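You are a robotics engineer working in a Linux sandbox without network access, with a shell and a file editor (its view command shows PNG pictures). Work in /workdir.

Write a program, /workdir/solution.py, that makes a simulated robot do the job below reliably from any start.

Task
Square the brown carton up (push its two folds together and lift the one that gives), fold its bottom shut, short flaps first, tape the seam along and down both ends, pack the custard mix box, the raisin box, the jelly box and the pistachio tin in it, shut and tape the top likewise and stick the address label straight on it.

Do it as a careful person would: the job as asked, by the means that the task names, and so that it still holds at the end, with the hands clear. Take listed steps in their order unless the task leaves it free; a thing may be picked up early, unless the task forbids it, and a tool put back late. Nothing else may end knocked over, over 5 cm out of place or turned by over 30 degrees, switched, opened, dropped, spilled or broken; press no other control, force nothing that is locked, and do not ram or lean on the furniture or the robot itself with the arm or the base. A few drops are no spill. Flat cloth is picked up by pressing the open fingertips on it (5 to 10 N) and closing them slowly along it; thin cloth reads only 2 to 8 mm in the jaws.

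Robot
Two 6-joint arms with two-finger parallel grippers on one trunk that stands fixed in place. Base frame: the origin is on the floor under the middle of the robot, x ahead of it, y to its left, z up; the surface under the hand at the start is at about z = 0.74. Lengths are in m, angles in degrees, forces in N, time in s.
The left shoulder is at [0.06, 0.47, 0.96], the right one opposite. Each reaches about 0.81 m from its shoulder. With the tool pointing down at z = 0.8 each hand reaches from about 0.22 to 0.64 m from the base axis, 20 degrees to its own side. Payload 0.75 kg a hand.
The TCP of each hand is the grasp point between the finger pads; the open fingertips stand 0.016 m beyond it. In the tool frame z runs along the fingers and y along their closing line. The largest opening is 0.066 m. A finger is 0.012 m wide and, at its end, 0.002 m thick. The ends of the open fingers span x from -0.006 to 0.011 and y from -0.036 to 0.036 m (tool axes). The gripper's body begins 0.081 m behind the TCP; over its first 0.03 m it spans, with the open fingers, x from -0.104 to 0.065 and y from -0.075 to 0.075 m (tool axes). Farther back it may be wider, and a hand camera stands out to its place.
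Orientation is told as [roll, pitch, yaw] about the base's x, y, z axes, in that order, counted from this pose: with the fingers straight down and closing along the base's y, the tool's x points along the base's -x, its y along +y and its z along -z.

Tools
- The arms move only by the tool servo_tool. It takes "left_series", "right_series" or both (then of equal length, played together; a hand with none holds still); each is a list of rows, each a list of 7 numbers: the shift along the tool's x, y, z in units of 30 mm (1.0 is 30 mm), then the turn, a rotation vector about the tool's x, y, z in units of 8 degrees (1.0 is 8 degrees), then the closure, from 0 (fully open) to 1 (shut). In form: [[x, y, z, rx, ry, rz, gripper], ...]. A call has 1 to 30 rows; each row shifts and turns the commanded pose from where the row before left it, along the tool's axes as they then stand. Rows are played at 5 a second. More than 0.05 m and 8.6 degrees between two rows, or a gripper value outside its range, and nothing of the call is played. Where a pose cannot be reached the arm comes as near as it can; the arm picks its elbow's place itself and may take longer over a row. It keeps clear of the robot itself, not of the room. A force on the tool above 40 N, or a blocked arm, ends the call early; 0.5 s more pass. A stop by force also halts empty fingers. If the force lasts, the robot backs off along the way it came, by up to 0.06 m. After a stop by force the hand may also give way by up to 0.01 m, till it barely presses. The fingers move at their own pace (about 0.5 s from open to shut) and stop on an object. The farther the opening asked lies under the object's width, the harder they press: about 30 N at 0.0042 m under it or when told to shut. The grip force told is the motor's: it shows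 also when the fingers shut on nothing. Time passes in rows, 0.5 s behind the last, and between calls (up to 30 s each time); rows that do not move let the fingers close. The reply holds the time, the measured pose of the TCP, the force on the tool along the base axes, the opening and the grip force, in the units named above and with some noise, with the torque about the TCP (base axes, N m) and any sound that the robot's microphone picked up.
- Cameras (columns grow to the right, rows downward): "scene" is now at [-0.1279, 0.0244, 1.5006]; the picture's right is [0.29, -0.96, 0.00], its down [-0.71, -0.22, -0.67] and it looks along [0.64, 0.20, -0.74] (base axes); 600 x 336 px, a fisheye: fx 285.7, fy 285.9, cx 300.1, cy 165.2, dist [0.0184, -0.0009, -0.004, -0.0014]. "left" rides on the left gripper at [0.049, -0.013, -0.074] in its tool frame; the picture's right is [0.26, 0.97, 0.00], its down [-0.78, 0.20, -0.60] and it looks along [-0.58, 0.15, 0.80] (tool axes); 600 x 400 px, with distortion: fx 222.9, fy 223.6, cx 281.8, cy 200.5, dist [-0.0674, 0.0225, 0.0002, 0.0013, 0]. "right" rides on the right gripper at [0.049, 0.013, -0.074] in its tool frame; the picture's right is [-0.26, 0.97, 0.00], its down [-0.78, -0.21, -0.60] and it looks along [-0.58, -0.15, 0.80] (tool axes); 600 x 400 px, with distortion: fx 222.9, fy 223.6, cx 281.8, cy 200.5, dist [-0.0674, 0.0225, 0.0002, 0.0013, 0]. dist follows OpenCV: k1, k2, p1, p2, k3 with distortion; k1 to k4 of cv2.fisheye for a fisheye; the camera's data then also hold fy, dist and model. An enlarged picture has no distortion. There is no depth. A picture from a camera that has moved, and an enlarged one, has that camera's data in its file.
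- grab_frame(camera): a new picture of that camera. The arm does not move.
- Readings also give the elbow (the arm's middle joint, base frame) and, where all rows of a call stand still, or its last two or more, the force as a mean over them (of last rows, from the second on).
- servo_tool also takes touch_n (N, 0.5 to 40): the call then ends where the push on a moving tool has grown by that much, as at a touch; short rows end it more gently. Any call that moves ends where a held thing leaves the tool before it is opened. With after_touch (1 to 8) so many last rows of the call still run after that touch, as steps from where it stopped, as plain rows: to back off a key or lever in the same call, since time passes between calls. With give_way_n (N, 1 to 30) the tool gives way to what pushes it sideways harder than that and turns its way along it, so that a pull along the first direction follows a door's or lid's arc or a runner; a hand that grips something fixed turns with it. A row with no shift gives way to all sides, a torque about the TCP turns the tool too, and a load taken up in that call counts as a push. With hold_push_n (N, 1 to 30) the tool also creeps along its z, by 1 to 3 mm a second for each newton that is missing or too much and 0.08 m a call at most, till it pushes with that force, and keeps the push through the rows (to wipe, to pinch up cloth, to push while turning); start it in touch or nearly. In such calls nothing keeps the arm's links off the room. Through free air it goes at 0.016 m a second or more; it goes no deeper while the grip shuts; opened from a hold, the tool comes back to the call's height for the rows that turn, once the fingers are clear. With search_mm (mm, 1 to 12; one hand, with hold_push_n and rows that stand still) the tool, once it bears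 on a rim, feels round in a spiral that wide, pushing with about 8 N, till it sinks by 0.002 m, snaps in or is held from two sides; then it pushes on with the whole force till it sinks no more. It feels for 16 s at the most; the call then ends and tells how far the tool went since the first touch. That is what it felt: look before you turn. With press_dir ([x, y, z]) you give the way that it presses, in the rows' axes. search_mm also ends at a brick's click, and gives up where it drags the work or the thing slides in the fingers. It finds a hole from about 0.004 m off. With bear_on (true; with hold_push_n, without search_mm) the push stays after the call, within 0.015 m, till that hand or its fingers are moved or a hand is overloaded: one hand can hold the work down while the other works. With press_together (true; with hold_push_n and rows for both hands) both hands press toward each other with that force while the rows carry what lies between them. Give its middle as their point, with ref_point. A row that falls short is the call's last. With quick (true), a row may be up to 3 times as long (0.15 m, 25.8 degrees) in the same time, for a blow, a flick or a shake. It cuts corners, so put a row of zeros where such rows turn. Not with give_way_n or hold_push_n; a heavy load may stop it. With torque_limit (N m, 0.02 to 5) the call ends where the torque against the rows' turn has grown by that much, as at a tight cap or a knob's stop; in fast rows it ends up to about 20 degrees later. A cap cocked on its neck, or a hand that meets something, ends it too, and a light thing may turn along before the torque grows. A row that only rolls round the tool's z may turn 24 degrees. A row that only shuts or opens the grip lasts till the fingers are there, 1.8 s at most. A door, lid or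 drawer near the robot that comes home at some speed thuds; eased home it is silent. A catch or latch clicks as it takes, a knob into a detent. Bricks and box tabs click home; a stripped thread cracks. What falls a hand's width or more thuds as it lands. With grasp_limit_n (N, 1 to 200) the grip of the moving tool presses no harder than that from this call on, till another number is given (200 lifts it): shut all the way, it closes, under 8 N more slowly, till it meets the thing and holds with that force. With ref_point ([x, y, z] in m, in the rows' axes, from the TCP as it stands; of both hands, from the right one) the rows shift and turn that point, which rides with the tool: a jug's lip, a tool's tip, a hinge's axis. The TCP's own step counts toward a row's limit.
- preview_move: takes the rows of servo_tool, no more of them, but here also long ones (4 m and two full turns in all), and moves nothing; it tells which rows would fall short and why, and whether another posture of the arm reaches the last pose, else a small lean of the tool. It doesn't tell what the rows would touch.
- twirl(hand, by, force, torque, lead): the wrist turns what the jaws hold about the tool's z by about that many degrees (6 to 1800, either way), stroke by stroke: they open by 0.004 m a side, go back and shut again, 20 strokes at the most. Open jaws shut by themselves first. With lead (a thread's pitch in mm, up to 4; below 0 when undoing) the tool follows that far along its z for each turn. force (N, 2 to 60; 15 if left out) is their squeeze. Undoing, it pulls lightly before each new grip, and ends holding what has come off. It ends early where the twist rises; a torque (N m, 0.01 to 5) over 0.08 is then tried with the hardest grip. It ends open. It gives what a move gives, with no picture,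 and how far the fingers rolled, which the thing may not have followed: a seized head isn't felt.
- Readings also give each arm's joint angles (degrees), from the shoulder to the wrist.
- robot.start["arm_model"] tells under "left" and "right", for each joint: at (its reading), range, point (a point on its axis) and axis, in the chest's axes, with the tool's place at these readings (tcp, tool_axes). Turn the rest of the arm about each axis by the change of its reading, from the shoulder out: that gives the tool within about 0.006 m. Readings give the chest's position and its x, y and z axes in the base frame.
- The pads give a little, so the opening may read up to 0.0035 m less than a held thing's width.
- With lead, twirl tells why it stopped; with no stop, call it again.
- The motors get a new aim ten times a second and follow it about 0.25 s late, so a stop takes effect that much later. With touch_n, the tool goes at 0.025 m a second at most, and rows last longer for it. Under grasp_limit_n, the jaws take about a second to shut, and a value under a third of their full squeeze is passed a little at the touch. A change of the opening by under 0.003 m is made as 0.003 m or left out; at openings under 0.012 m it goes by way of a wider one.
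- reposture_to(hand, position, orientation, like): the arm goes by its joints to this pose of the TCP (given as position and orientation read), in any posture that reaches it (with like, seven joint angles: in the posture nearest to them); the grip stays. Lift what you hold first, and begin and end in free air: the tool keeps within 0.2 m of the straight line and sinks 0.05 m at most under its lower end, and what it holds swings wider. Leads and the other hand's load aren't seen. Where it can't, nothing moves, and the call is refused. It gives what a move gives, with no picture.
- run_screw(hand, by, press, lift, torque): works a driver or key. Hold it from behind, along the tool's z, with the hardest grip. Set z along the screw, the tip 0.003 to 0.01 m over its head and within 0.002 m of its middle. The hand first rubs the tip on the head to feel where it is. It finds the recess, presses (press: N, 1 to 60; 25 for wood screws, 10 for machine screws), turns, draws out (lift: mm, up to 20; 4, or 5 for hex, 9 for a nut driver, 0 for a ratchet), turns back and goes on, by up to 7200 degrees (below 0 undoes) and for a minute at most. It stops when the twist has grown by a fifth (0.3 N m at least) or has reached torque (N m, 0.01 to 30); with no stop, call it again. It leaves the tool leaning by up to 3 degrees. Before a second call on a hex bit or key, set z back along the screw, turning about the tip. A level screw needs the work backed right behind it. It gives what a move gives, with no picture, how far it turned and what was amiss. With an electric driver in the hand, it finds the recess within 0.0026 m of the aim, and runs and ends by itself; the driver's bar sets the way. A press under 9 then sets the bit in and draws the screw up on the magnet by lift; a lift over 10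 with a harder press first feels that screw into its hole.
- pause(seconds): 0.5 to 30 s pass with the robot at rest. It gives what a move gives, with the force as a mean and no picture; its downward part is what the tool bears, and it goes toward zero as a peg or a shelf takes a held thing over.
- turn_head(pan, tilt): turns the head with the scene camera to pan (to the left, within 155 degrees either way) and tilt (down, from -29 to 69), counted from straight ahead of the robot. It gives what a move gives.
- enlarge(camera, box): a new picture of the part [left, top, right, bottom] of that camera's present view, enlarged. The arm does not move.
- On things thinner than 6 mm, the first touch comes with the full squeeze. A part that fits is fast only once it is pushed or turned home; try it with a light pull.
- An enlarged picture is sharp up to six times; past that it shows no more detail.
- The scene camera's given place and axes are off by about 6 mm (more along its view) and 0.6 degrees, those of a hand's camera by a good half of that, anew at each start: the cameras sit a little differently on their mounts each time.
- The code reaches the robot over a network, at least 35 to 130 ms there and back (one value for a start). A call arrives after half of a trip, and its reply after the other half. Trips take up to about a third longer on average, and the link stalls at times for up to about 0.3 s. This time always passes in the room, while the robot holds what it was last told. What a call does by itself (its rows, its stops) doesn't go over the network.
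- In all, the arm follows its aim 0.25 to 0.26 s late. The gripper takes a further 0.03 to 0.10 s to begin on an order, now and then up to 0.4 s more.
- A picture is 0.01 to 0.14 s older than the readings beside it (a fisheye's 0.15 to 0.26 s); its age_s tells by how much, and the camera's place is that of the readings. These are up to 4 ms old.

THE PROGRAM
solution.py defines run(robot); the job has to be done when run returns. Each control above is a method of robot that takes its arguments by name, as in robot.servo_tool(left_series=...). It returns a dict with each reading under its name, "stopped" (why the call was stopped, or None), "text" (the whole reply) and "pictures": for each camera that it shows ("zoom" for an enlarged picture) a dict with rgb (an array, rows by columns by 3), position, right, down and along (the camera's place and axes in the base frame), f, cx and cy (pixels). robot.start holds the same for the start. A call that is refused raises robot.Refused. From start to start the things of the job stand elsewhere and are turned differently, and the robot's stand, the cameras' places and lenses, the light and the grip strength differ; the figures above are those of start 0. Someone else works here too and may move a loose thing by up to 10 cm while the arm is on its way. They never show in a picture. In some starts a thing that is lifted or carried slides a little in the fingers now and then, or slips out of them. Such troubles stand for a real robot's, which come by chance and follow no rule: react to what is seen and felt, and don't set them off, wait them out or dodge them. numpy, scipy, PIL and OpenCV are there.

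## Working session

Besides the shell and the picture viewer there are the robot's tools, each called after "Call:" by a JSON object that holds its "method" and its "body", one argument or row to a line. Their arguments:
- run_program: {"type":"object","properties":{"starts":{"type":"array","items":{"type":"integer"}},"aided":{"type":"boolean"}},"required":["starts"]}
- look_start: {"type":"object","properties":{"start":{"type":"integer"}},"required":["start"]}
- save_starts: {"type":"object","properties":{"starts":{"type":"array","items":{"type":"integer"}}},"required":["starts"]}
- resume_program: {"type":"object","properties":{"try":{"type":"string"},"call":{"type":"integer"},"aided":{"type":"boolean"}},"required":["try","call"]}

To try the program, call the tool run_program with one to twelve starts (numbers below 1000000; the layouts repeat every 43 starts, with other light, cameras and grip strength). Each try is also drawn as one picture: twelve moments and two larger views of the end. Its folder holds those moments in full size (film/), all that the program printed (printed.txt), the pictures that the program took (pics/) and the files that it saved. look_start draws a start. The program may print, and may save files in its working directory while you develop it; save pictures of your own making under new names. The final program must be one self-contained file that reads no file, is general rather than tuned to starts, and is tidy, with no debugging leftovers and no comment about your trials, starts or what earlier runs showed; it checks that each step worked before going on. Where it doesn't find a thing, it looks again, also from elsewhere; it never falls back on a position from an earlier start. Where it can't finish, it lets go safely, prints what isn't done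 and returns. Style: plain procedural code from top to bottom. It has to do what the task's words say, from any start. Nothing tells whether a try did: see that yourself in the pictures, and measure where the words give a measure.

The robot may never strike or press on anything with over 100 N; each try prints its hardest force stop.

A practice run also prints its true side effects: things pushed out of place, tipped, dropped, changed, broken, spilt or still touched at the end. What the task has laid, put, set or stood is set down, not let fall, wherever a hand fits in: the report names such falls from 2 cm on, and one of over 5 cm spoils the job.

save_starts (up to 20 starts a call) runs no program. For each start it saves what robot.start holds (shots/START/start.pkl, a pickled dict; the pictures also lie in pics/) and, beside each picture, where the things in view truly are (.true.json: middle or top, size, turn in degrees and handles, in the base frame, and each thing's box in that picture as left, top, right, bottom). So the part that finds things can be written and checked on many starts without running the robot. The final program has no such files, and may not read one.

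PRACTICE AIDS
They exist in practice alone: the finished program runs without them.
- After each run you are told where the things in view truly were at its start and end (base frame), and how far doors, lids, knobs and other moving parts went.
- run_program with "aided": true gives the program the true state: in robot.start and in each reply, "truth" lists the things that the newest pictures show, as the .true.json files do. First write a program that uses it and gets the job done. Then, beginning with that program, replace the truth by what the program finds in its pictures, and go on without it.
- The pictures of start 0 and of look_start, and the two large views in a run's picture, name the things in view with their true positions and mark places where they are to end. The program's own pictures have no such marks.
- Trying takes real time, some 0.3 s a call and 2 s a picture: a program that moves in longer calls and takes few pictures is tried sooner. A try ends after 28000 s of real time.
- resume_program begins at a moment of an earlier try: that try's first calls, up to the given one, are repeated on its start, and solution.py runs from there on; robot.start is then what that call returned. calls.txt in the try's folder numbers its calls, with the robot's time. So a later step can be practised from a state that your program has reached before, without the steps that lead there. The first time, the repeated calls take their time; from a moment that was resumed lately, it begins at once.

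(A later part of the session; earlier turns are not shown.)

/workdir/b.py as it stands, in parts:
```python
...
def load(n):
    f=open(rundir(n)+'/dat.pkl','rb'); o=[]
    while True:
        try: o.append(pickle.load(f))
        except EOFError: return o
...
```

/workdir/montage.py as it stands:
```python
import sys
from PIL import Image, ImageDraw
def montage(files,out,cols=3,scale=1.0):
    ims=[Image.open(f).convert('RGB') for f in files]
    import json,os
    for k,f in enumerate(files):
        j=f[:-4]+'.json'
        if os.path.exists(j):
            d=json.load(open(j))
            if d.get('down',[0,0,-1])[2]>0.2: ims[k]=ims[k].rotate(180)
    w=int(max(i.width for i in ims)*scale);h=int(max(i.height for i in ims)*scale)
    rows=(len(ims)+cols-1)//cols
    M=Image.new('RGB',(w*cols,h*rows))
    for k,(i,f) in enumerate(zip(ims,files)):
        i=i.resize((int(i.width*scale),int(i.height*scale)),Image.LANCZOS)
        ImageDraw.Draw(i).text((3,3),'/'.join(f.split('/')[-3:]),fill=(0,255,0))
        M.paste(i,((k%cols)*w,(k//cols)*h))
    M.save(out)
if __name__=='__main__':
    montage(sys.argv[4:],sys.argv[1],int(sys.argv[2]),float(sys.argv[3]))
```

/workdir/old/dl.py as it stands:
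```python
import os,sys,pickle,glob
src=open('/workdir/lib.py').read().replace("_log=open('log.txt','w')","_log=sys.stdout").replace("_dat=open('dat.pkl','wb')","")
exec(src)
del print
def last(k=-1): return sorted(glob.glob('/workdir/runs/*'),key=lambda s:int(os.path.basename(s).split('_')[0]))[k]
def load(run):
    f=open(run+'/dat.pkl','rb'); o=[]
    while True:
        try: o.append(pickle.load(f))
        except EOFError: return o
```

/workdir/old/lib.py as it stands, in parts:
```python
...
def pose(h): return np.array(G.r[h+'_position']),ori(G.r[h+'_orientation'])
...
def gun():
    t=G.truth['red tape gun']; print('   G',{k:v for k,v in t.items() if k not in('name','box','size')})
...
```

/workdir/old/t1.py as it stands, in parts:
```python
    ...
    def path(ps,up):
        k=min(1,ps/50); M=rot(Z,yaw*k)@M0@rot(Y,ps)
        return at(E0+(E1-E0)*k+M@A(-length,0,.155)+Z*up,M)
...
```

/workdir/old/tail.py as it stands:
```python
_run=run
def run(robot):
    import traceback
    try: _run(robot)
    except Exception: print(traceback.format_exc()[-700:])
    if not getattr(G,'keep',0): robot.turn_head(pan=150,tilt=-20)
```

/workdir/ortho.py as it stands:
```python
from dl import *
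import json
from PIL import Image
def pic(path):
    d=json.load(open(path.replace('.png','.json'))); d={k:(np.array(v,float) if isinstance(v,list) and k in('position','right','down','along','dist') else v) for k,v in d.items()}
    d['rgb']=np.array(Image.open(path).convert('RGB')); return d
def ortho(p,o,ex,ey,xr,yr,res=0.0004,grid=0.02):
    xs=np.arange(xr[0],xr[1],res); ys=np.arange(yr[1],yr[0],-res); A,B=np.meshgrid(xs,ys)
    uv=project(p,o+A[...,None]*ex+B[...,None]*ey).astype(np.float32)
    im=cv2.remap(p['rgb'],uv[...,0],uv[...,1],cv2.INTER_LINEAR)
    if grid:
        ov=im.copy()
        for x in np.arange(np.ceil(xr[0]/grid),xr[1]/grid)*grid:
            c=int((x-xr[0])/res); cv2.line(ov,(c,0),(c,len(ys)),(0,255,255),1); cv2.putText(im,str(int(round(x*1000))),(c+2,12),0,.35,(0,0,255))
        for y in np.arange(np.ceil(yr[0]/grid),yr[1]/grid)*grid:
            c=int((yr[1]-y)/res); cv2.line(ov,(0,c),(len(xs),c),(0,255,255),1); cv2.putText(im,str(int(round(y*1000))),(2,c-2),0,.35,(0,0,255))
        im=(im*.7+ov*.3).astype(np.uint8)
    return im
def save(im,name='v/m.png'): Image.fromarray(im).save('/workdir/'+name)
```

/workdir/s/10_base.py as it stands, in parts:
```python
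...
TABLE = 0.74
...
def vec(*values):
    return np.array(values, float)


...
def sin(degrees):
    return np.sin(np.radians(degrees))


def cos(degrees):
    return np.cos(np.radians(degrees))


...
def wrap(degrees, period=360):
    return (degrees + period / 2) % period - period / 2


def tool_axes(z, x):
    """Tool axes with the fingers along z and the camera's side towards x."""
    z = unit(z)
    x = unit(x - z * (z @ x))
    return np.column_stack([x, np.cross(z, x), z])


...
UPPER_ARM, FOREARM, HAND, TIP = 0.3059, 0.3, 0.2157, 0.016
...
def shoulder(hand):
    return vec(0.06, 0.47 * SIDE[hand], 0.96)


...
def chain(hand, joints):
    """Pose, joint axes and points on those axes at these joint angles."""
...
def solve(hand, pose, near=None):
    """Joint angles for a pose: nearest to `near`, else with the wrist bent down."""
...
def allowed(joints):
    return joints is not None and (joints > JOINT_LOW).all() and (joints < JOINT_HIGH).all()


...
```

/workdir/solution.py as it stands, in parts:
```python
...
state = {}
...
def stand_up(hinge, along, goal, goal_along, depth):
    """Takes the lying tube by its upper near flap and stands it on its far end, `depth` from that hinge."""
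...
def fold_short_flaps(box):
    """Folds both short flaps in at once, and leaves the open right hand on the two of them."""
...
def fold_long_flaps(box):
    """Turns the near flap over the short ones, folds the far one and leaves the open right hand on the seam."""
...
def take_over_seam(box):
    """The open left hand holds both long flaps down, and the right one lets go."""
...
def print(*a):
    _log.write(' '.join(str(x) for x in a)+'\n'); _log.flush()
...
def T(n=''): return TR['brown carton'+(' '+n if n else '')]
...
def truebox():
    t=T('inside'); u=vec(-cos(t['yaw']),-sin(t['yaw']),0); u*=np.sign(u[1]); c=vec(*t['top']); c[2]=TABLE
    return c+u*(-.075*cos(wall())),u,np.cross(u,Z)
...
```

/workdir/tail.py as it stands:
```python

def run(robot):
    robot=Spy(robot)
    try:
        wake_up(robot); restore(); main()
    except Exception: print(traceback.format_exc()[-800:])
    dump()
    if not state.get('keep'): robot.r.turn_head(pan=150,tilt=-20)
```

```bash
cd /workdir && python3 montage.py v/m.png 2 0.7 runs/047*/pics/168_zoom.png runs/046*/pics/150_zoom.png runs/046*/pics/154_zoom.png $(ls runs/03[89]*/pics/*zoom.png | tail -1); ls runs/03[89]*/pics/ runs/04[0-5]*/pics | head -80
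```

```text
runs/038_start19/pics/:
092_zoom.json
092_zoom.png
093_scene.json
093_scene.png
100_scene.json
100_scene.png
101_zoom.json
101_zoom.png
106_right.json
106_right.png
107_zoom.json
107_zoom.png
108_zoom.json
108_zoom.png

runs/039_start19/pics/:
117_scene.json
117_scene.png
120_scene.json
120_scene.png
125_scene.json
125_scene.png
126_scene.json
126_scene.png
127_zoom.json
127_zoom.png

runs/040_start19/pics:
135_scene.json
135_scene.png
139_scene.json
139_scene.png
140_scene.json
140_scene.png
141_zoom.json
141_zoom.png
143_scene.json
143_scene.png
147_scene.json
147_scene.png
148_zoom.json
148_zoom.png
150_scene.json
150_scene.png
151_left.json
151_left.png
152_zoom.json
152_zoom.png
154_scene.json
154_scene.png
155_zoom.json
155_zoom.png

runs/041_start19/pics:
158_scene.json
158_scene.png
162_scene.json
162_scene.png
163_zoom.json
163_zoom.png

runs/042_start19/pics:
130_zoom.json
130_zoom.png
152_scene.json
152_scene.png
153_zoom.json
153_zoom.png

runs/043_start19/pics:
131_zoom.json
131_zoom.png
149_scene.json
149_scene.png
150_zoom.json
150_zoom.png
151_right.json
151_right.png
152_zoom.json
```

View /workdir/v/m.png

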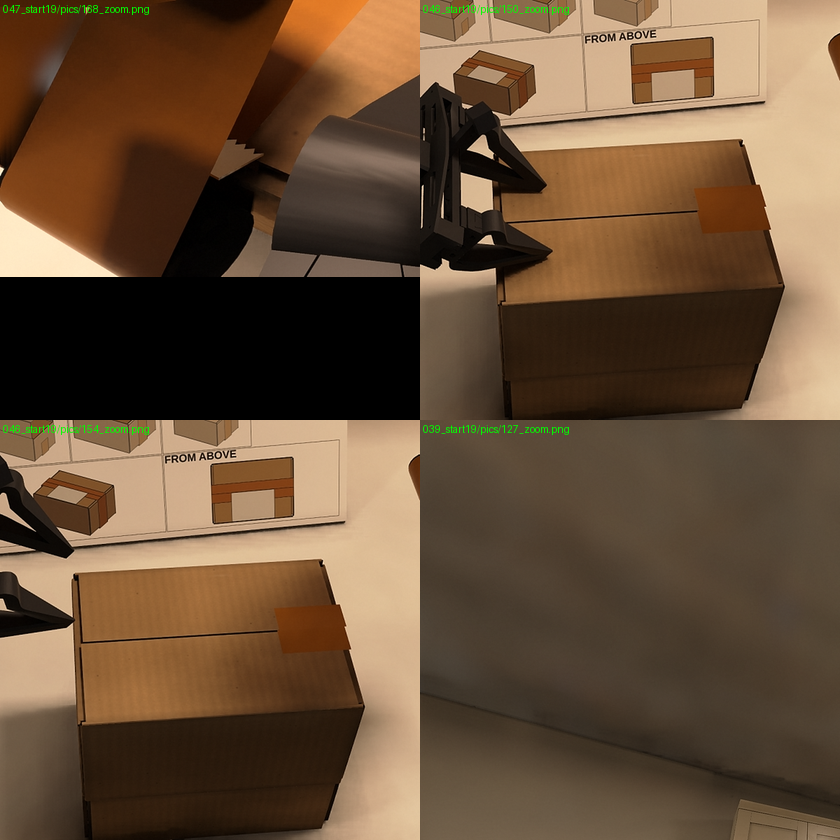

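```bash
cd /workdir && python3 montage.py v/m.png 2 0.8 runs/038*/pics/107_zoom.png runs/038*/pics/108_zoom.png runs/040*/pics/141_zoom.png runs/042*/pics/153_zoom.png; python3 - <<'E'
import b as B
d=B.load(38)[-1]
for n,t in d[3].items():
    if 'tape' in n or 'label' in n or 'inside' in n: print(t)
E
cat runs/039*/log.txt; sed -n '/^def main/,/^BASE/p' runs/039*/solution.py | cut -c1-220
```

```text
{'name': 'brown carton inside', 'top': [0.35, -0.139, 0.916], 'size': [0.198, 0.138], 'yaw': -93.0}
{'name': 'address label', 'centre': [0.572, 0.2, 0.815], 'size': [0.076, 0.114, 0.0], 'yaw': -90.0, 'tilt': 0, 'foot_top_z': [0.814, 0.816]}
{'name': 'red tape gun', 'centre': [0.468, -0.44, 0.769], 'size': [0.307, 0.125, 0.058], 'yaw': 10.0, 'tilt': 0, 'foot_top_z': [0.74, 0.798], 'handles': [[0.379, -0.473, 0.769]]}
{'name': 'label feeder', 'centre': [0.598, 0.2, 0.777], 'size': [0.12, 0.118, 0.075], 'yaw': -90.0, 'tilt': 0, 'foot_top_z': [0.74, 0.815]}
[5] grip roller=616,-465,28 dP=3,3,0 dR=0,0,1 gap=0.0219 l=90 r=90 f=90 b=90 w=89.3 c=350,-139,916 -93 |l 353,-70,184 e-2,0,0 F0,0,20 |r 434,-458,10 e3,6,0 F-1,0,1
[8] lift roller=606,-482,114 dP=3,2,1 dR=6,-22,0 gap=0.0218 l=90 r=90 f=90 b=90 w=89.3 c=350,-139,916 -93 |r 429,-469,159 e-2,-6,-1 F1,0,-8
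[ 0.6  0.3 -7.9] [-0.07, 0.14, -0.05]
[12] hang roller=416,-307,172 dP=1,-3,-1 dR=-5,-23,3 gap=0.0218 l=90 r=90 f=90 b=90 w=89.3 c=350,-139,916 -93 |r 359,-344,343 e1,0,1 F0,-2,-4
def main():
    g=TR['red tape gun']; gx=vec(cos(g['yaw']),sin(g['yaw']),0); gy=np.cross(Z,gx); c=vec(*g['centre']); b=15
    R=tool_axes(-Z*cos(b)+gx*sin(b),-gx); P=c-gx*.04-gy*.017-Z*.019
    M=np.column_stack([gx,gy,Z]); state['gunR']=M.T@R; state['gunP']=M.T@(P-c)-ROLLER
    arms['right']['grip']=0.
    swing(right=(P-R[:,2]*.12,R)); settle('right'); move(right=(P,R),speed=.015); jaws(right=1); grab('scene'); gun_note('grip')
    move(right=(P+Z*.02,R),speed=.005); move(right=(P+Z*.15,R),speed=.02); grab('scene'); gun_note('lift')
    print(read_force('right'),state['reply']['right_torque'])
    box=state['box']=tbox(.181); t=box['along']
    swing(right=gun_at(box_point(box,-.17,0,-.02),t,0),turn=5); settle('right'); grab('scene'); gun_note('hang')
    shot(box_point(box,-.1,0,0),90)

BASE=83
```

View /workdir/v/m.png

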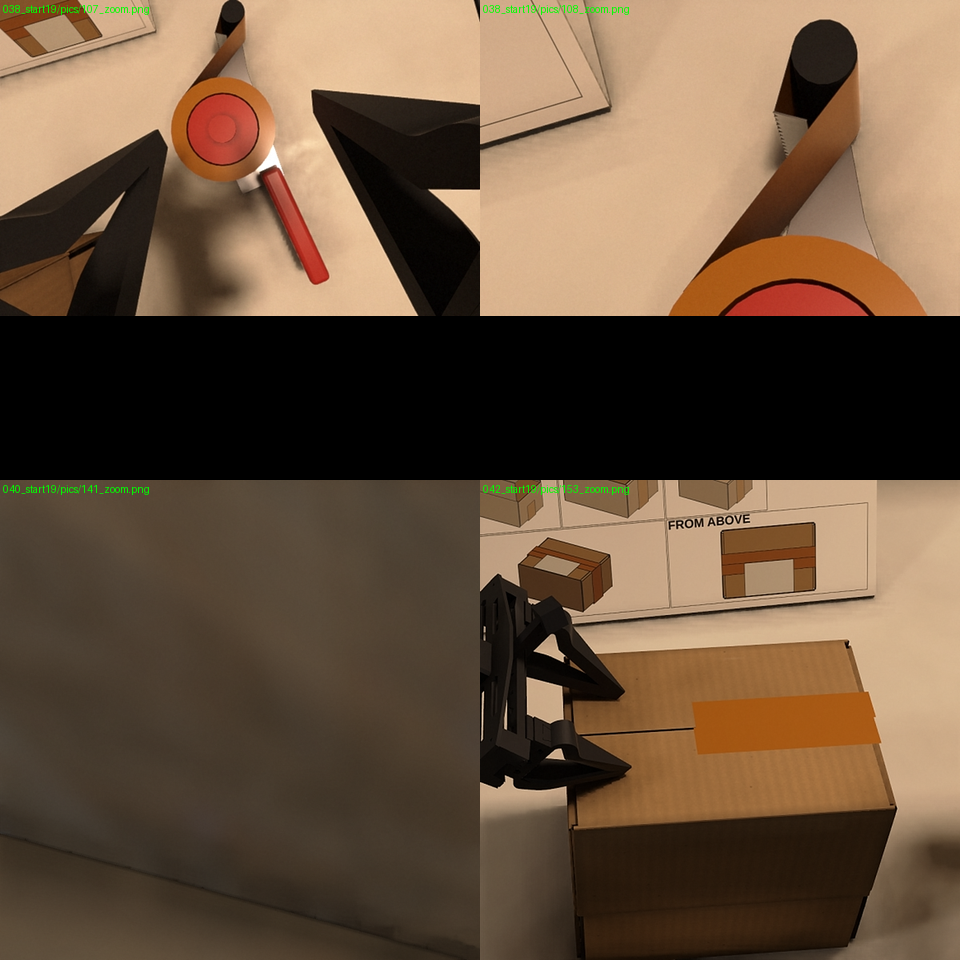

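```bash
cd /workdir && cat dl.py && python3 - <<'E'
import pickle,numpy as np
st=pickle.load(open('shots/19/start.pkl','rb'))
m=st['arm_model']['right']
print({k:v for k,v in m.items() if k!='joints'})
for j in m['joints']: print(j)
import b as B
d=B.load(47)[-1]; print(d[4]['gunP'],d[4]['gunR'])
E
cat > /tmp/s1.py <<'E'
import sys; sys.path.insert(0,'/workdir')
from dl import *
b=37
gR=tool_axes(-Z*cos(b)+X*sin(b),-X); gP=vec(-.178,.0335,-.019)
def gun_at(roller,t,phi):
    gx=-Z*cos(phi)-t*sin(phi); gz=-np.cross(t,Z); M=np.column_stack([gx,np.cross(gz,gx),gz])
    return roller+M@gP,M@gR
def ok(q,pose):
    if not allowed(q): return False
    w=pose[0]-HAND*pose[1][:,2]
    if np.linalg.norm(w-shoulder('right'))>.59: return False
    if w[0]<.24 and w[2]<.89: return False
    return abs(q[4])>12
def rng(c,t,rim):
    P=lambda u,z: c+t*u+Z*(rim+z)
    q0=solve('right',gun_at(P(0,.015),t,10))
    if q0 is None: return None
    best=None
    for br in (q0,q0*vec(1,1,1,1,-1,1)+vec(0,0,0,180,0,180)):
        br=wrap(br)
        if not allowed(br): continue
        out=[]
        for s in(-1,1):
            q=br; good=True
            for u in np.linspace(0,s*.122,6):
                p=gun_at(P(u,.015),t,10-(5 if s<0 else 0)); q=solve('right',p,q)
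                if not ok(q,p): good=False;break
            if not good: out.append(None); continue
            last=None
            for phi in (range(5,-70,-5) if s<0 else range(10,95,5)):
                p=gun_at(P(s*.122,.015),t,phi); q=solve('right',p,q)
                if not ok(q,p): break
                q2=q
                for z in(-.01,-.03,-.05):
                    p=gun_at(P(s*.122,z),t,phi); q2=solve('right',p,q2)
                    if not ok(q2,p): good=False;break
                if not good: break
                last=phi
            out.append(last)
        if None not in out and (best is None or out[1]-out[0]>best[1]-best[0]): best=out
    return best
for h in (75,90,105,120,135,150,165,180):
    print('heading',h)
    for cx in(.33,.39,.45,.51):
        s=f'  {cx} '
        for cy in(-.1,-.15,-.2,-.25,-.3):
            r=[rng(vec(cx,cy,TABLE),vec(cos(h),sin(h),0),rim) for rim in(.181,.11)]
            s+=' | '+' '.join('   --   ' if x is None else f'{x[0]:4d},{x[1]:3d}' for x in r)
        print(s)
E
python3 /tmp/s1.py
```

```text
import sys; sys.path.insert(0,'/workdir')
import b as B, pickle, glob, json, os
exec(B.sources())
np.set_printoptions(precision=4, suppress=True, linewidth=200)
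def loadf(path):
    f=open(path,'rb'); o=[]
    while True:
        try: o.append(pickle.load(f))
        except EOFError: return o
{'at': [62.7, 29.5, 0.0, 68.67, 0.07, 82.81, 62.4], 'range': [[-175.0, 175.0], [-104.0, 70.0], [0.0, 0.0], [2.0, 178.0], [-175.0, 175.0], [-105.0, 126.0], [-175.0, 175.0]], 'point': [[0.06, -0.47, -0.0481], [0.06, -0.47, 0.0], [0.06, -0.47, 0.0], [0.1515, -0.2927, 0.2318], [0.2423, -0.1168, 0.2034], [0.2877, -0.0288, 0.1892], [0.2868, -0.0303, 0.0844]], 'axis': [[0.0, 0.0, 1.0], [-0.8886, 0.4587, 0.0], [0.0, 0.0, 0.0], [-0.8886, 0.4587, 0.0], [0.454, 0.8796, -0.142], [-0.8885, 0.4588, 0.0012], [-0.0089, -0.0145, -0.9999]], 'slides': [False, False, False, False, False, False, False], 'tcp': [0.286, -0.0317, -0.0105], 'tool_axes': [[-1.0, -0.0042, 0.0082], [-0.0043, 0.9999, -0.0145], [-0.0081, -0.0145, -0.9999]]}
heading 75
  0.33  |    --       --    |    --     -35, 15 |  -35, 15  -30, 25 |  -20, 25  -20, 35 |  -10, 40  -10, 50
  0.39  |    --       --    |    --     -35, 10 |  -30, 10  -25, 20 |  -20, 20  -15, 30 |  -15, 35  -10, 40
  0.45  |    --       --    |    --       --    |    --     -20, 10 |  -20, 15  -10, 20 |  -15, 25   -5, 30
  0.51  |    --       --    |    --       --    |    --       --    |    --     -10, 15 |  -15, 15   -5, 25
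heading 90
  0.33  |    --     -25, 10 |  -25, 15  -15, 25 |  -15, 30  -10, 35 |  -10, 40   -5, 50 |    0, 65    0, 70
  0.39  |    --     -20, 10 |  -20, 10  -15, 20 |  -15, 25   -5, 30 |   -5, 35    0, 45 |    5, 55    5, 65
  0.45  |    --       --    |    --     -10, 15 |  -15, 15   -5, 25 |   -5, 30    0, 40 |    5, 45    5, 55
  0.51  |    --       --    |    --      -5, 10 |  -10, 10    0, 20 |   -5, 20    5, 30 |    5, 35    --   
heading 105
  0.33  |  -15, 15   -5, 25 |  -10, 30    0, 40 |    0, 45    0, 55 |    5, 60    --    |    --       --   
  0.39  |  -15, 15   -5, 20 |   -5, 25    0, 35 |    0, 45    5, 50 |    --       --    |    --       --   
  0.45  |  -10, 10    0, 15 |   -5, 20    5, 30 |    5, 40    --    |    --       --    |    --       --   
  0.51  |    --       0, 10 |    0, 15    5, 25 |    5, 30    --    |    --       --    |    --       --   
heading 120
  0.33  |    0, 35    5, 45 |    5, 60    --    |    --       --    |    --       --    |    --       --   
  0.39  |    5, 35    --    |    --       --    |    --       --    |    --       --    |    --       --   
  0.45  |    --       --    |    --       --    |    --       --    |    --       --    |    --       --   
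  0.51  |    --       --    |    --       --    |    --       --    |    --       --    |    --       --   
heading 135
  0.33  |    --       --    |    --       --    |    --       --    |    --       --    |    --       --   
  0.39  |    --       --    |    --       --    |    --       --    |    --       --    |    --       --   
  0.45  |    --       --    |    --       --    |    --       --    |    --       --    |    --       --   
  0.51  |    --       --    |    --       --    |    --       --    |    --       --    |  -15, 10    --   
heading 150
  0.33  |    --       --    |    --       --    |    --       --    |    --       --    |    --       --   
  0.39  |    --       --    |    --       --    |    --       --    |  -35, 10    --    |  -35, 15  -40, 10
  0.45  |    --       --    |  -15, 10    --    |  -15, 10    --    |  -15, 15    --    |  -15, 20  -20, 10
  0.51  |    5, 10    --    |    5, 15    --    |    0, 20   -5, 10 |    0, 25  -10, 10 |    0, 25   -5, 15
heading 165
  0.33  |    --       --    |  -30, 10    --    |  -35, 15    --    |  -35, 15  -40, 10 |  -35, 20  -40, 20
  0.39  |  -10, 15    --    |  -10, 20  -20, 10 |  -15, 20  -20, 10 |  -15, 25  -25, 15 |  -15, 30  -20, 25
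  0.45  |    5, 20    0, 10 |    5, 25   -5, 15 |    0, 25   -5, 15 |    0, 30  -10, 20 |    0, 40  -10, 30
  0.51  |    --       --    |    --       --    |    --       5, 25 |    --       5, 30 |    --       5, 35
heading 180
  0.33  |   -5, 25  -15, 15 |  -10, 25  -20, 15 |  -15, 30  -25, 20 |  -15, 30  -25, 30 |  -20, 30  -25, 30
  0.39  |    5, 25    0, 20 |    0, 30   -5, 25 |    0, 35  -10, 30 |   -5, 40  -10, 35 |   -5, 45  -10, 40
  0.45  |    --       --    |    --       5, 30 |    --       5, 40 |    --       0, 45 |    --       0, 45
  0.51  |    --       --    |    --       --    |    --       --    |    --       --    |    --       --   Traceback (most recent call last):
  File "<stdin>", line 5, in <module>
KeyError: 'joints'
```

```bash
cd /workdir && sed -i 's/^gR=tool_axes(-Z\*cos(b)+X\*sin(b),-X)/b=int(sys.argv[1]); gR=tool_axes(-Z*cos(b)+X*sin(b),X*int(sys.argv[2]))/; s/for h in (75,90,105,120,135,150,165,180)/for h in (90,105,120,135)/; s/for cx in(.33,.39,.45,.51)/for cx in(.33,.39,.45)/' /tmp/s1.py && python3 /tmp/s1.py 36 1; python3 /tmp/s1.py 15 1
```

```text
heading 90
  0.33  |    --     -25, 15 |  -65, 15  -20, 25 |  -65, 30  -10, 35 |  -65, 45   -5, 50 |  -65, 70  -65, 70
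  0.39  |    --     -20, 10 |  -20, 15  -15, 20 |  -65, 25   -5, 30 |  -65, 40    0, 45 |  -65, 60    5, 65
  0.45  |    --       --    |  -15, 10  -10, 15 |  -65, 20   -5, 25 |  -65, 30    0, 40 |  -65, 50    --   
heading 105
  0.33  |  -65, 20   -5, 25 |  -65, 30    0, 40 |  -65, 50    5, 55 |  -65, 80    --    |  -65, 90    --   
  0.39  |  -65, 15   -5, 25 |  -65, 30    0, 35 |  -65, 45    5, 55 |  -65, 80    --    |  -65, 90    --   
  0.45  |  -65, 10    0, 20 |  -65, 25    5, 30 |  -65, 40    --    |  -65, 65    --    |  -65, 90    --   
heading 120
  0.33  |  -65, 35    5, 45 |  -65, 60    --    |  -65, 90    --    |  -65, 90  -65, 75 |  -65, 90  -65, 75
  0.39  |  -65, 35    --    |  -65, 60    --    |  -65, 90    --    |  -65, 90  -65, 75 |  -65, 90  -65, 75
  0.45  |  -65, 30    --    |  -65, 60    --    |  -65, 90    --    |  -65, 90  -65, 75 |  -65, 90  -65, 75
heading 135
  0.33  |  -65, 85    --    |  -65, 90  -65, 75 |  -65, 90  -65, 75 |  -65, 90  -65, 75 |  -65, 90  -65, 75
  0.39  |  -65, 90  -65, 75 |  -65, 90  -65, 75 |  -65, 90  -65, 75 |  -65, 90  -65, 75 |  -65, 90  -65, 75
  0.45  |  -65, 90  -65, 75 |  -65, 90  -60, 75 |  -60, 90  -60, 75 |  -50, 90    --    |  -40, 90    --   
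heading 90
  0.33  |  -55, 20  -50, 25 |  -35, 35  -35, 40 |  -20, 55  -25, 60 |  -10, 85  -10, 75 |    5, 90    5, 75
  0.39  |  -65, 15  -55, 20 |  -65, 30  -55, 35 |  -15, 50  -55, 55 |   -5, 80  -55, 70 |    5, 90  -55, 75
  0.45  |  -65, 10  -65, 15 |  -65, 25  -65, 30 |  -15, 40  -65, 45 |    0, 65  -65, 65 |    --     -65, 80
heading 105
  0.33  |  -20, 40  -55, 45 |  -10, 65  -55, 65 |    0, 90  -55, 75 |    --       --    |    --       --   
  0.39  |  -10, 35  -65, 45 |    0, 60  -65, 65 |    5, 90  -65, 75 |    --     -65, 75 |    --     -65, 75
  0.45  |   -5, 30  -65, 40 |    5, 55  -65, 60 |    --     -65, 75 |    --     -65, 75 |    --     -65, 75
heading 120
  0.33  |    5, 85  -65, 75 |    --     -65, 75 |    --     -65, 75 |    --     -65, 75 |    --       --   
  0.39  |    --     -65, 75 |    --     -65, 75 |    --     -65, 75 |    --     -65, 75 |    --     -65, 75
  0.45  |    --     -65, 75 |    --     -65, 75 |    --     -65, 75 |    --     -65, 75 |    --     -65, 75
heading 135
  0.33  |    --     -65, 75 |    --     -65, 75 |    --     -65, 75 |    --     -65, 75 |    --       --   
  0.39  |    --     -65, 75 |    --     -65, 75 |    --     -65, 75 |    --     -65, 75 |    --     -65, 75
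  0.45  |    --     -65, 75 |    --     -65, 75 |    --     -65, 75 |    --     -65, 75 |    --     -65, 75
```

```bash
cd /workdir && cat > col.py <<'E'
from dl import *
BOX={'rail':((-.022,-.075,-.141),(.022,.075,-.097)),'mount':((-.106,-.025,-.166),(0,.025,-.097)),'cam':((0,-.012,-.116),(.066,.012,-.086)),'motor':((-.03,-.03,-.246),(.03,.03,-.141)),'fing':((-.02,-.04,-.097),(.02,.04,-.056))}
GR={n:np.stack(np.meshgrid(*[np.linspace(x,y,max(2,int((y-x)/.02)+1)) for x,y in zip(a,b)]),-1).reshape(-1,3) for n,(a,b) in BOX.items()}
A=np.radians(np.arange(0,360,20)); GUN=np.array([(x,y,z) for z in(-.029,0,.029) for x,y in [(-.105+.055*np.cos(a),.058+.055*np.sin(a)) for a in A]+[(.012*np.cos(a),.012*np.sin(a)) for a in A[::3]]+[(-x,.033+d) for x in np.arange(.16,.3,.02) for d in(-.012,.012)]+[(-x,-.012+x*.19) for x in np.arange(.02,.16,.02)]])
GR['tip']=np.array([(0,0,-z) for z in(0,.02,.04)])
from scipy.spatial import cKDTree
def cloud(h,q,gun=None):
    (p,R),_,pt=chain(h,q); P=[];N=[]
    for n,g in GR.items():
        g=g+(vec(0,-.013 if h=='left' else .013,0) if n=='cam' else 0); P.append(p+g@R.T); N+=[n]*len(g)
    for a,b in((pt[2],pt[3]),(pt[1],pt[2])):
      for k in np.linspace(0,1,8):
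        for o in np.vstack([np.eye(3),-np.eye(3)])*.03: P.append([a+(b-a)*k+o]); N.append('arm')
    if gun:
        g=(GUN-gun[0])@gun[1]; P.append(p+g@R.T); N+=['gun']*len(g)
    return np.vstack(P),N
def gap(a,b):
    d,i=cKDTree(a[0]).query(b[0]); k=d.argmin(); return d[k],a[1][i[k]],b[1][k]
E
cat > /tmp/s2.py <<'E'
import sys; sys.path.insert(0,'/workdir')
from col import *
b=35
gR=tool_axes(-Z*cos(b)+X*sin(b),X); gP=vec(-.178,.0335,-.019)
def gun_at(roller,t,phi):
    gx=-Z*cos(phi)-t*sin(phi); gz=-np.cross(t,Z); M=np.column_stack([gx,np.cross(gz,gx),gz])
    return roller+M@gP,M@gR
def path(c,t,rim,p0,p1):
    P=lambda u,z: c+t*u+Z*(rim+z)
    K=[(-.122,-.05,p0),(-.122,.015,p0),(-.06,.015,-10),(0,.015,10),(.06,.015,30),(.122,.015,p1),(.122,-.05,p1)]
    K=np.array(K); K=np.vstack([np.linspace(a,b,5)[:-1] for a,b in zip(K,K[1:])]+[K[-1:]])
    best=None
    q0=solve('right',gun_at(P(*K[0,:2]),t,K[0,2]))
    if q0 is None: return
    for br in (q0,wrap(q0*vec(1,1,1,1,-1,1)+vec(0,0,0,180,0,180))):
        q=br; Q=[]
        for u,z,f in K:
            q=solve('right',gun_at(P(u,z),t,f),q)
            if not allowed(q): break
            Q.append(q)
        else: return np.array(Q)
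for h in (110,120,130,140):
    print('heading',h)
    for cx in(.36,.40,.44):
        s=f'  {cx} '
        for cy in(-.12,-.16,-.2,-.24):
            s+=' |'
            for rim in(.181,.11):
                Q=path(vec(cx,cy,TABLE),vec(cos(h),sin(h),0),rim,-35,58)
                if Q is None: s+='     ---     '; continue
                W=np.array([chain('right',q)[2][3] for q in Q])
                s+=f' {np.abs(Q[:,4]).min():2.0f}/{np.abs(np.diff(Q,axis=0)).max():2.0f}/{np.linalg.norm(W-shoulder("right"),axis=1).max()*100:2.0f}/{Q[:,2].max():3.0f}'
        print(s)
E
python3 /tmp/s2.py
```

```text
heading 110
  0.36  |     ---          ---      |     ---          ---      | 30/26/58/130 15/41/56/135 | 32/23/54/127 17/38/52/135
  0.4  |     ---          ---      |     ---          ---      | 29/23/58/122 15/40/57/128 | 30/21/54/119 16/37/53/129
  0.44  |     ---          ---      |     ---          ---      | 29/20/59/114 15/35/57/120 | 30/20/55/111 16/36/53/122
heading 120
  0.36  |     ---      14/39/59/125 | 29/21/57/119 15/37/55/127 | 31/21/53/118 17/38/51/129 | 32/22/49/120 18/37/47/132
  0.4  |     ---      15/35/59/117 | 29/19/57/110 15/34/55/120 | 30/20/53/112 16/34/51/123 | 31/21/49/115 17/36/47/126
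  0.44  |     ---      16/28/59/109 | 30/18/57/102 16/31/55/112 | 30/18/53/105 16/32/52/116 | 30/19/50/109 16/32/48/120
heading 130
  0.36  | 30/19/55/107 16/34/54/118 | 30/20/51/111 16/35/50/123 | 31/20/48/116 16/35/46/127 | 32/22/45/120 18/38/43/131
  0.4  | 30/17/55/101 16/29/53/112 | 30/18/51/106 16/32/49/117 | 30/20/48/111 16/35/45/122 | 30/21/49/115 16/34/46/127
  0.44  | 31/16/55/ 94 18/27/53/105 | 30/17/51/100 17/29/49/111 | 29/18/52/105 16/32/49/116 | 29/20/52/111 16/36/50/122
heading 140
  0.36  | 30/18/50/106 16/32/48/117 | 30/20/49/111 16/35/47/122 | 30/21/49/117 16/38/47/128 | 31/22/50/122 16/39/48/134
  0.4  | 30/17/53/101 16/30/50/112 | 29/19/53/107 15/34/50/118 | 29/20/53/114 15/37/51/124 | 29/23/54/120 15/42/51/130
  0.44  | 30/17/56/ 96 17/28/54/106 | 29/18/56/103 15/32/54/114 | 28/20/57/110 14/38/55/120 | 27/22/57/120 13/40/55/127
```

```bash
cd /workdir && cat > lay.py <<'E'
import json,numpy as np,cv2,sys
from PIL import Image
from dl import *
from ortho import pic,ortho
ims=[]
for n in range(20):
    p=pic(f'shots/{n}/pics/000_scene.png')
    im=ortho(p,vec(0,0,.745),-Y,X,(-.55,.85),(.1,.85),res=.005,grid=0)
    def px(x,y): return (int((-y+.55)/.005),int((.85-x)/.005))
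    c=vec(.38,-.17,0); t=vec(cos(122),sin(122),0); a=np.cross(t,Z)
    cv2.polylines(im,[np.array([px(*(c+t*u+a*v)[:2]) for u,v in((.11,.077),(.11,-.077),(-.11,-.077),(-.11,.077))])],True,(0,255,255),1)
    cv2.putText(im,str(n),(3,14),0,.5,(255,255,0),1); ims.append(im)
Image.fromarray(np.vstack([np.hstack(ims[i:i+4]) for i in range(0,20,4)])).save('v/m.png')
E
python3 lay.py
```

```text
(no output)
```

View /workdir/v/m.png

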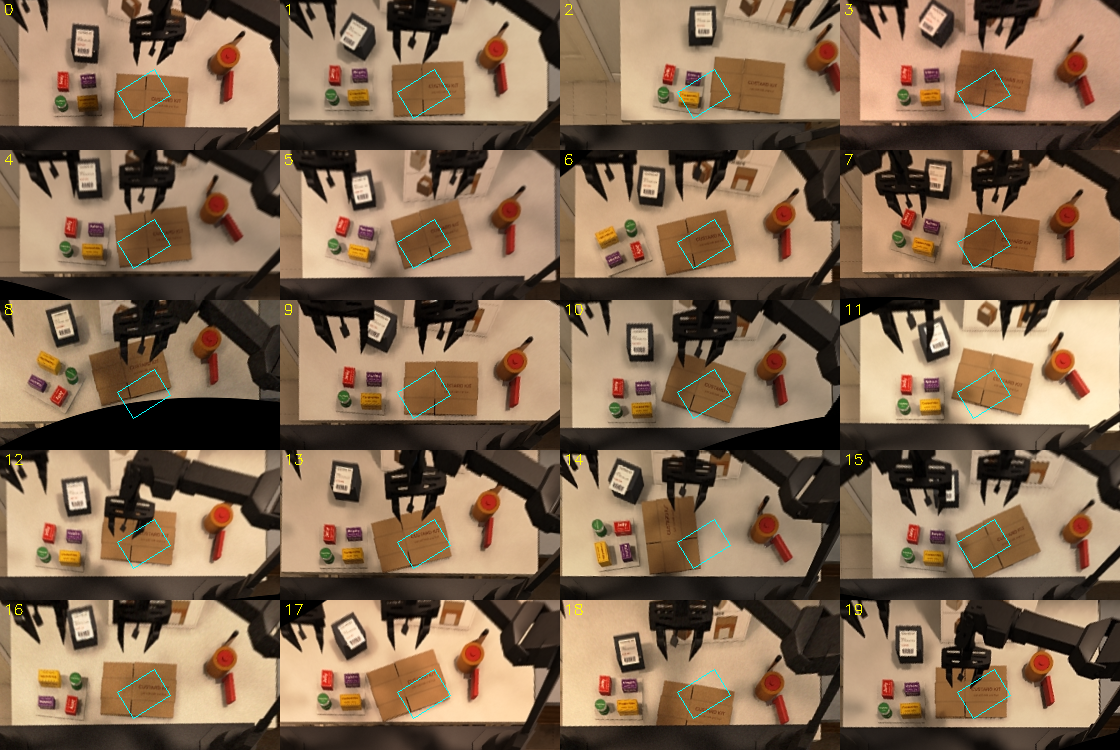

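```bash
cd /workdir && sed -n '/^def main/,/^BASE/p' runs/032*/solution.py | cut -c1-220 | head -20; cat runs/032*/log.txt | head -12; sed -n '/^def main/,/^BASE/p' runs/038*/solution.py | cut -c1-220 | head -20
cat > x/a.py <<'E'
def main():
    c,u,_=truebox(); t=vec(cos(122),sin(122),0)
    stand_up(vec(*T('back bottom flap')['pivot']),state.get('u',Y),vec(.38,-.17,TABLE),t,.181)
    box=dict(centre=vec(.38,-.17,TABLE),along=t,rim=.181)
    fold_short_flaps(box); fold_long_flaps(box); take_over_seam(box)
E
./b.py a 32 6 && V=1 python3 dry.py
```

```text
def main():
    along=Y; corner=vec(.397,.08-.12-.21,TABLE+.004)
    def lean_on(angle, force):
        move(right=(corner + WIDTH * (Z * sin(angle) - along * cos(angle)),leaning(-along,15,-X)), speed=0.01, push={'right': unit(along * 0.25 - Z) * force}, free=False)
    pause(8)
    for angle in (120, 105, 97): lean_on(angle, 1)
    move(right=shifted('right', Z * 0.03), speed=0.008)
    move(right=shifted('right', Z * 0.1))
    brief(f'squared {wall()}'); grab('scene')
    b=T('back bottom flap'); u=unit(vec(*b['axis'])*vec(1,1,0)); u*=np.sign(u[1])
    stand_up(vec(*b['pivot']),u,vec(.35,-.16,TABLE),Y,.181)
    grab('scene'); brief('stood '+fl())
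    c,u,ax=truebox(); crease_short_flaps(c,u,.181,128)

BASE=21
[6] squared 92.3 |l 397,160,255 e0,0,5 F0,-1,-1 |r 397,-236,282 e0,-4,-1 F0,1,-3
[11] pinch 0.0031 |r 323,-133,163 e1,3,4 F-1,-2,6
[16] stood l=-0 r=0 f=0 b=-2 w=88.8 c=350,-142,916 -91 |r 431,-161,287 e1,-1,-1 F-5,-4,-2
[19] 0 l=4 r=6 f=0 b=-2 w=88.8 c=350,-141,916 -91 |l 356,-31,243 e4,3,0 F-4,6,0 |r 351,-256,242 e3,-3,-1 F-4,-3,-2
[20] 15 l=18 r=20 f=0 b=-2 w=88.8 c=350,-141,916 -91 |l 356,-49,241 e4,3,0 F-4,9,0 |r 350,-238,241 e2,-2,-1 F-3,-6,1
[21] 30 l=32 r=34 f=0 b=-2 w=88.8 c=350,-141,916 -91 |l 356,-65,234 e4,3,-1 F-4,9,0 |r 351,-222,234 e2,-3,-1 F-3,-5,1
[22] 45 l=46 r=48 f=0 b=-2 w=88.9 c=350,-141,916 -92 |l 355,-79,223 e4,4,-2 F-3,8,2 |r 351,-208,223 e2,-3,-2 F-3,-5,1
[23] 60 l=61 r=61 f=0 b=-2 w=89.0 c=350,-141,916 -92 |l 354,-90,209 e3,2,-2 F-2,6,4 |r 351,-197,211 e2,-2,0 F2,-2,3
[24] 75 l=76 r=76 f=0 b=-2 w=89.2 c=348,-141,916 -92 |l 353,-96,195 e2,1,0 F1,-2,6 |r 349,-189,194 e0,0,-1 F1,-1,5
[25] 90 l=85 r=91 f=0 b=-1 w=89.5 c=350,-142,916 -92 |l 354,-97,185 e4,2,6 F-2,3,11 |r 350,-188,178 e1,1,-1 F2,0,5
[26] 105 l=87 r=105 f=-1 b=-2 w=90.2 c=351,-144,916 -92 |l 358,-97,183 e8,-2,19 F2,-2,17 |r 349,-191,164 e0,1,0 F2,1,5
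[27] 128 l=122 r=128 f=-1 b=-1 w=90.0 c=348,-143,916 -91 |l 350,-84,152 e-1,1,8 F1,-4,5 |r 347,-201,143 e-2,1,-1 F0,1,4
def main():
    grab('scene'); box=tbox(.181); state['box']=box
    take_over_seam(box); brief(fl())
    turn_head(-22,50); p=grab('scene'); g=TR['red tape gun']; c=vec(*g['centre']); enlarge(p,'scene',c,50)
    cam=vec(.049,.013,-.074-TIP); look=vec(-.58,-.15,.8)
    R=tool_axes(-Z*.8+X*.58,-X); R=Rotation.align_vectors([-Z],[R@look])[0].as_matrix()@R
    R=tool_axes(-Z*.8+X*.58,X*.8+Z*.58); R=Rotation.align_vectors([-Z],[R@look])[0].as_matrix()@R
    swing(right=(c+Z*.27-R@cam,R)); settle('right')
    q=grab('right'); print(q['position'],q['along']); z=enlarge(q,'right',c,140); print(TR['red tape gun'])
    gx=vec(cos(g['yaw']),sin(g['yaw']),0)
    enlarge(q,'right',c+gx*.13,50)

BASE=68
resume 032_start19 27
1 {'r': '93 5 119 -79 85 35'} 
2 {'r': '93 23 124 -81 81 57'} 
3 {'r': '81 26 123 -91 75 59'} 
4 {'r': '81 26 123 -91 75 59'} 
5 {'r': '41 36 54 0 90 -80'}  JUMP 16
6 {'r': '41 36 56 0 89 -80'} 
7 {'r': '41 36 56 0 89 -80'} 
8 {'r': '41 40 30 0 110 -80'} 
9 {'l': '53 9 94 -7 39 -73', 'r': '34 25 53 0 101 -35'} 
10 {'l': '67 8 96 -27 18 -148', 'r': '29 14 70 0 95 -2'} 
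11 {'l': '67 15 101 -59 9 -115', 'r': '30 14 82 0 82 -1'}  SING left 9
12 {'l': '67 19 96 -50 10 -125', 'r': '33 14 82 0 83 1'}  SING left 10
13 {'l': '66 23 91 -42 10 -132', 'r': '37 14 82 0 82 4'}  SING left 10
14 {'l': '66 28 87 -42 10 -133', 'r': '40 15 83 0 81 7'}  SING left 11
15 {'l': '67 32 85 -55 10 -119', 'r': '41 19 80 0 80 8'}  SING left 10
16 {'l': '69 34 85 -71 10 -102', 'r': '42 23 77 0 79 9'}  SING left 10
17 {'l': '69 34 85 -71 10 -102', 'r': '42 24 81 0 74 10'}  SING left 11
18 {'l': '72 14 105 -75 12 -96'}  SING left 11
19 {'l': '79 17 109 -133 29 -36'}  JUMP 33
20 {'l': '76 31 91 -132 24 -39'} 
21 {'l': '76 31 91 -132 24 -39'} 
Traceback (most recent call last):
  File "/workdir/dry.py", line 61, in <module>
    L['wake_up'](L['Spy'](Mock())); L['restore'](); L['main'](); print('dry ok')
                                                    ~~~~~~~~~^^
  File "<string>", line 541, in main
  File "<string>", line 447, in fold_long_flaps
  File "<string>", line 225, in move
  File "<string>", line 184, in play
  File "<string>", line 171, in commands
RuntimeError: the left hand cannot reach [ 0.3   -0.14   0.959]
```

```bash
cd /workdir && ls runs/047*/film; python3 - <<'E'
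from PIL import Image
import glob
f=sorted(glob.glob('runs/047*/film/*'))
a=Image.open('runs/047_start19/film.png'); print(a.size)
a.crop((0,a.size[1]*3//5,a.size[0],a.size[1])).resize((1100,int(1100*a.size[1]*.4/a.size[0]))).save('v/m.png')
E
```

```text
00_169s.png
01_178s.png
02_178s.png
03_188s.png
04_188s.png
05_199s.png
06_199s.png
07_211s.png
08_211s.png
09_223s.png
10_223s.png
11_223s.png
(1280, 1000)
```

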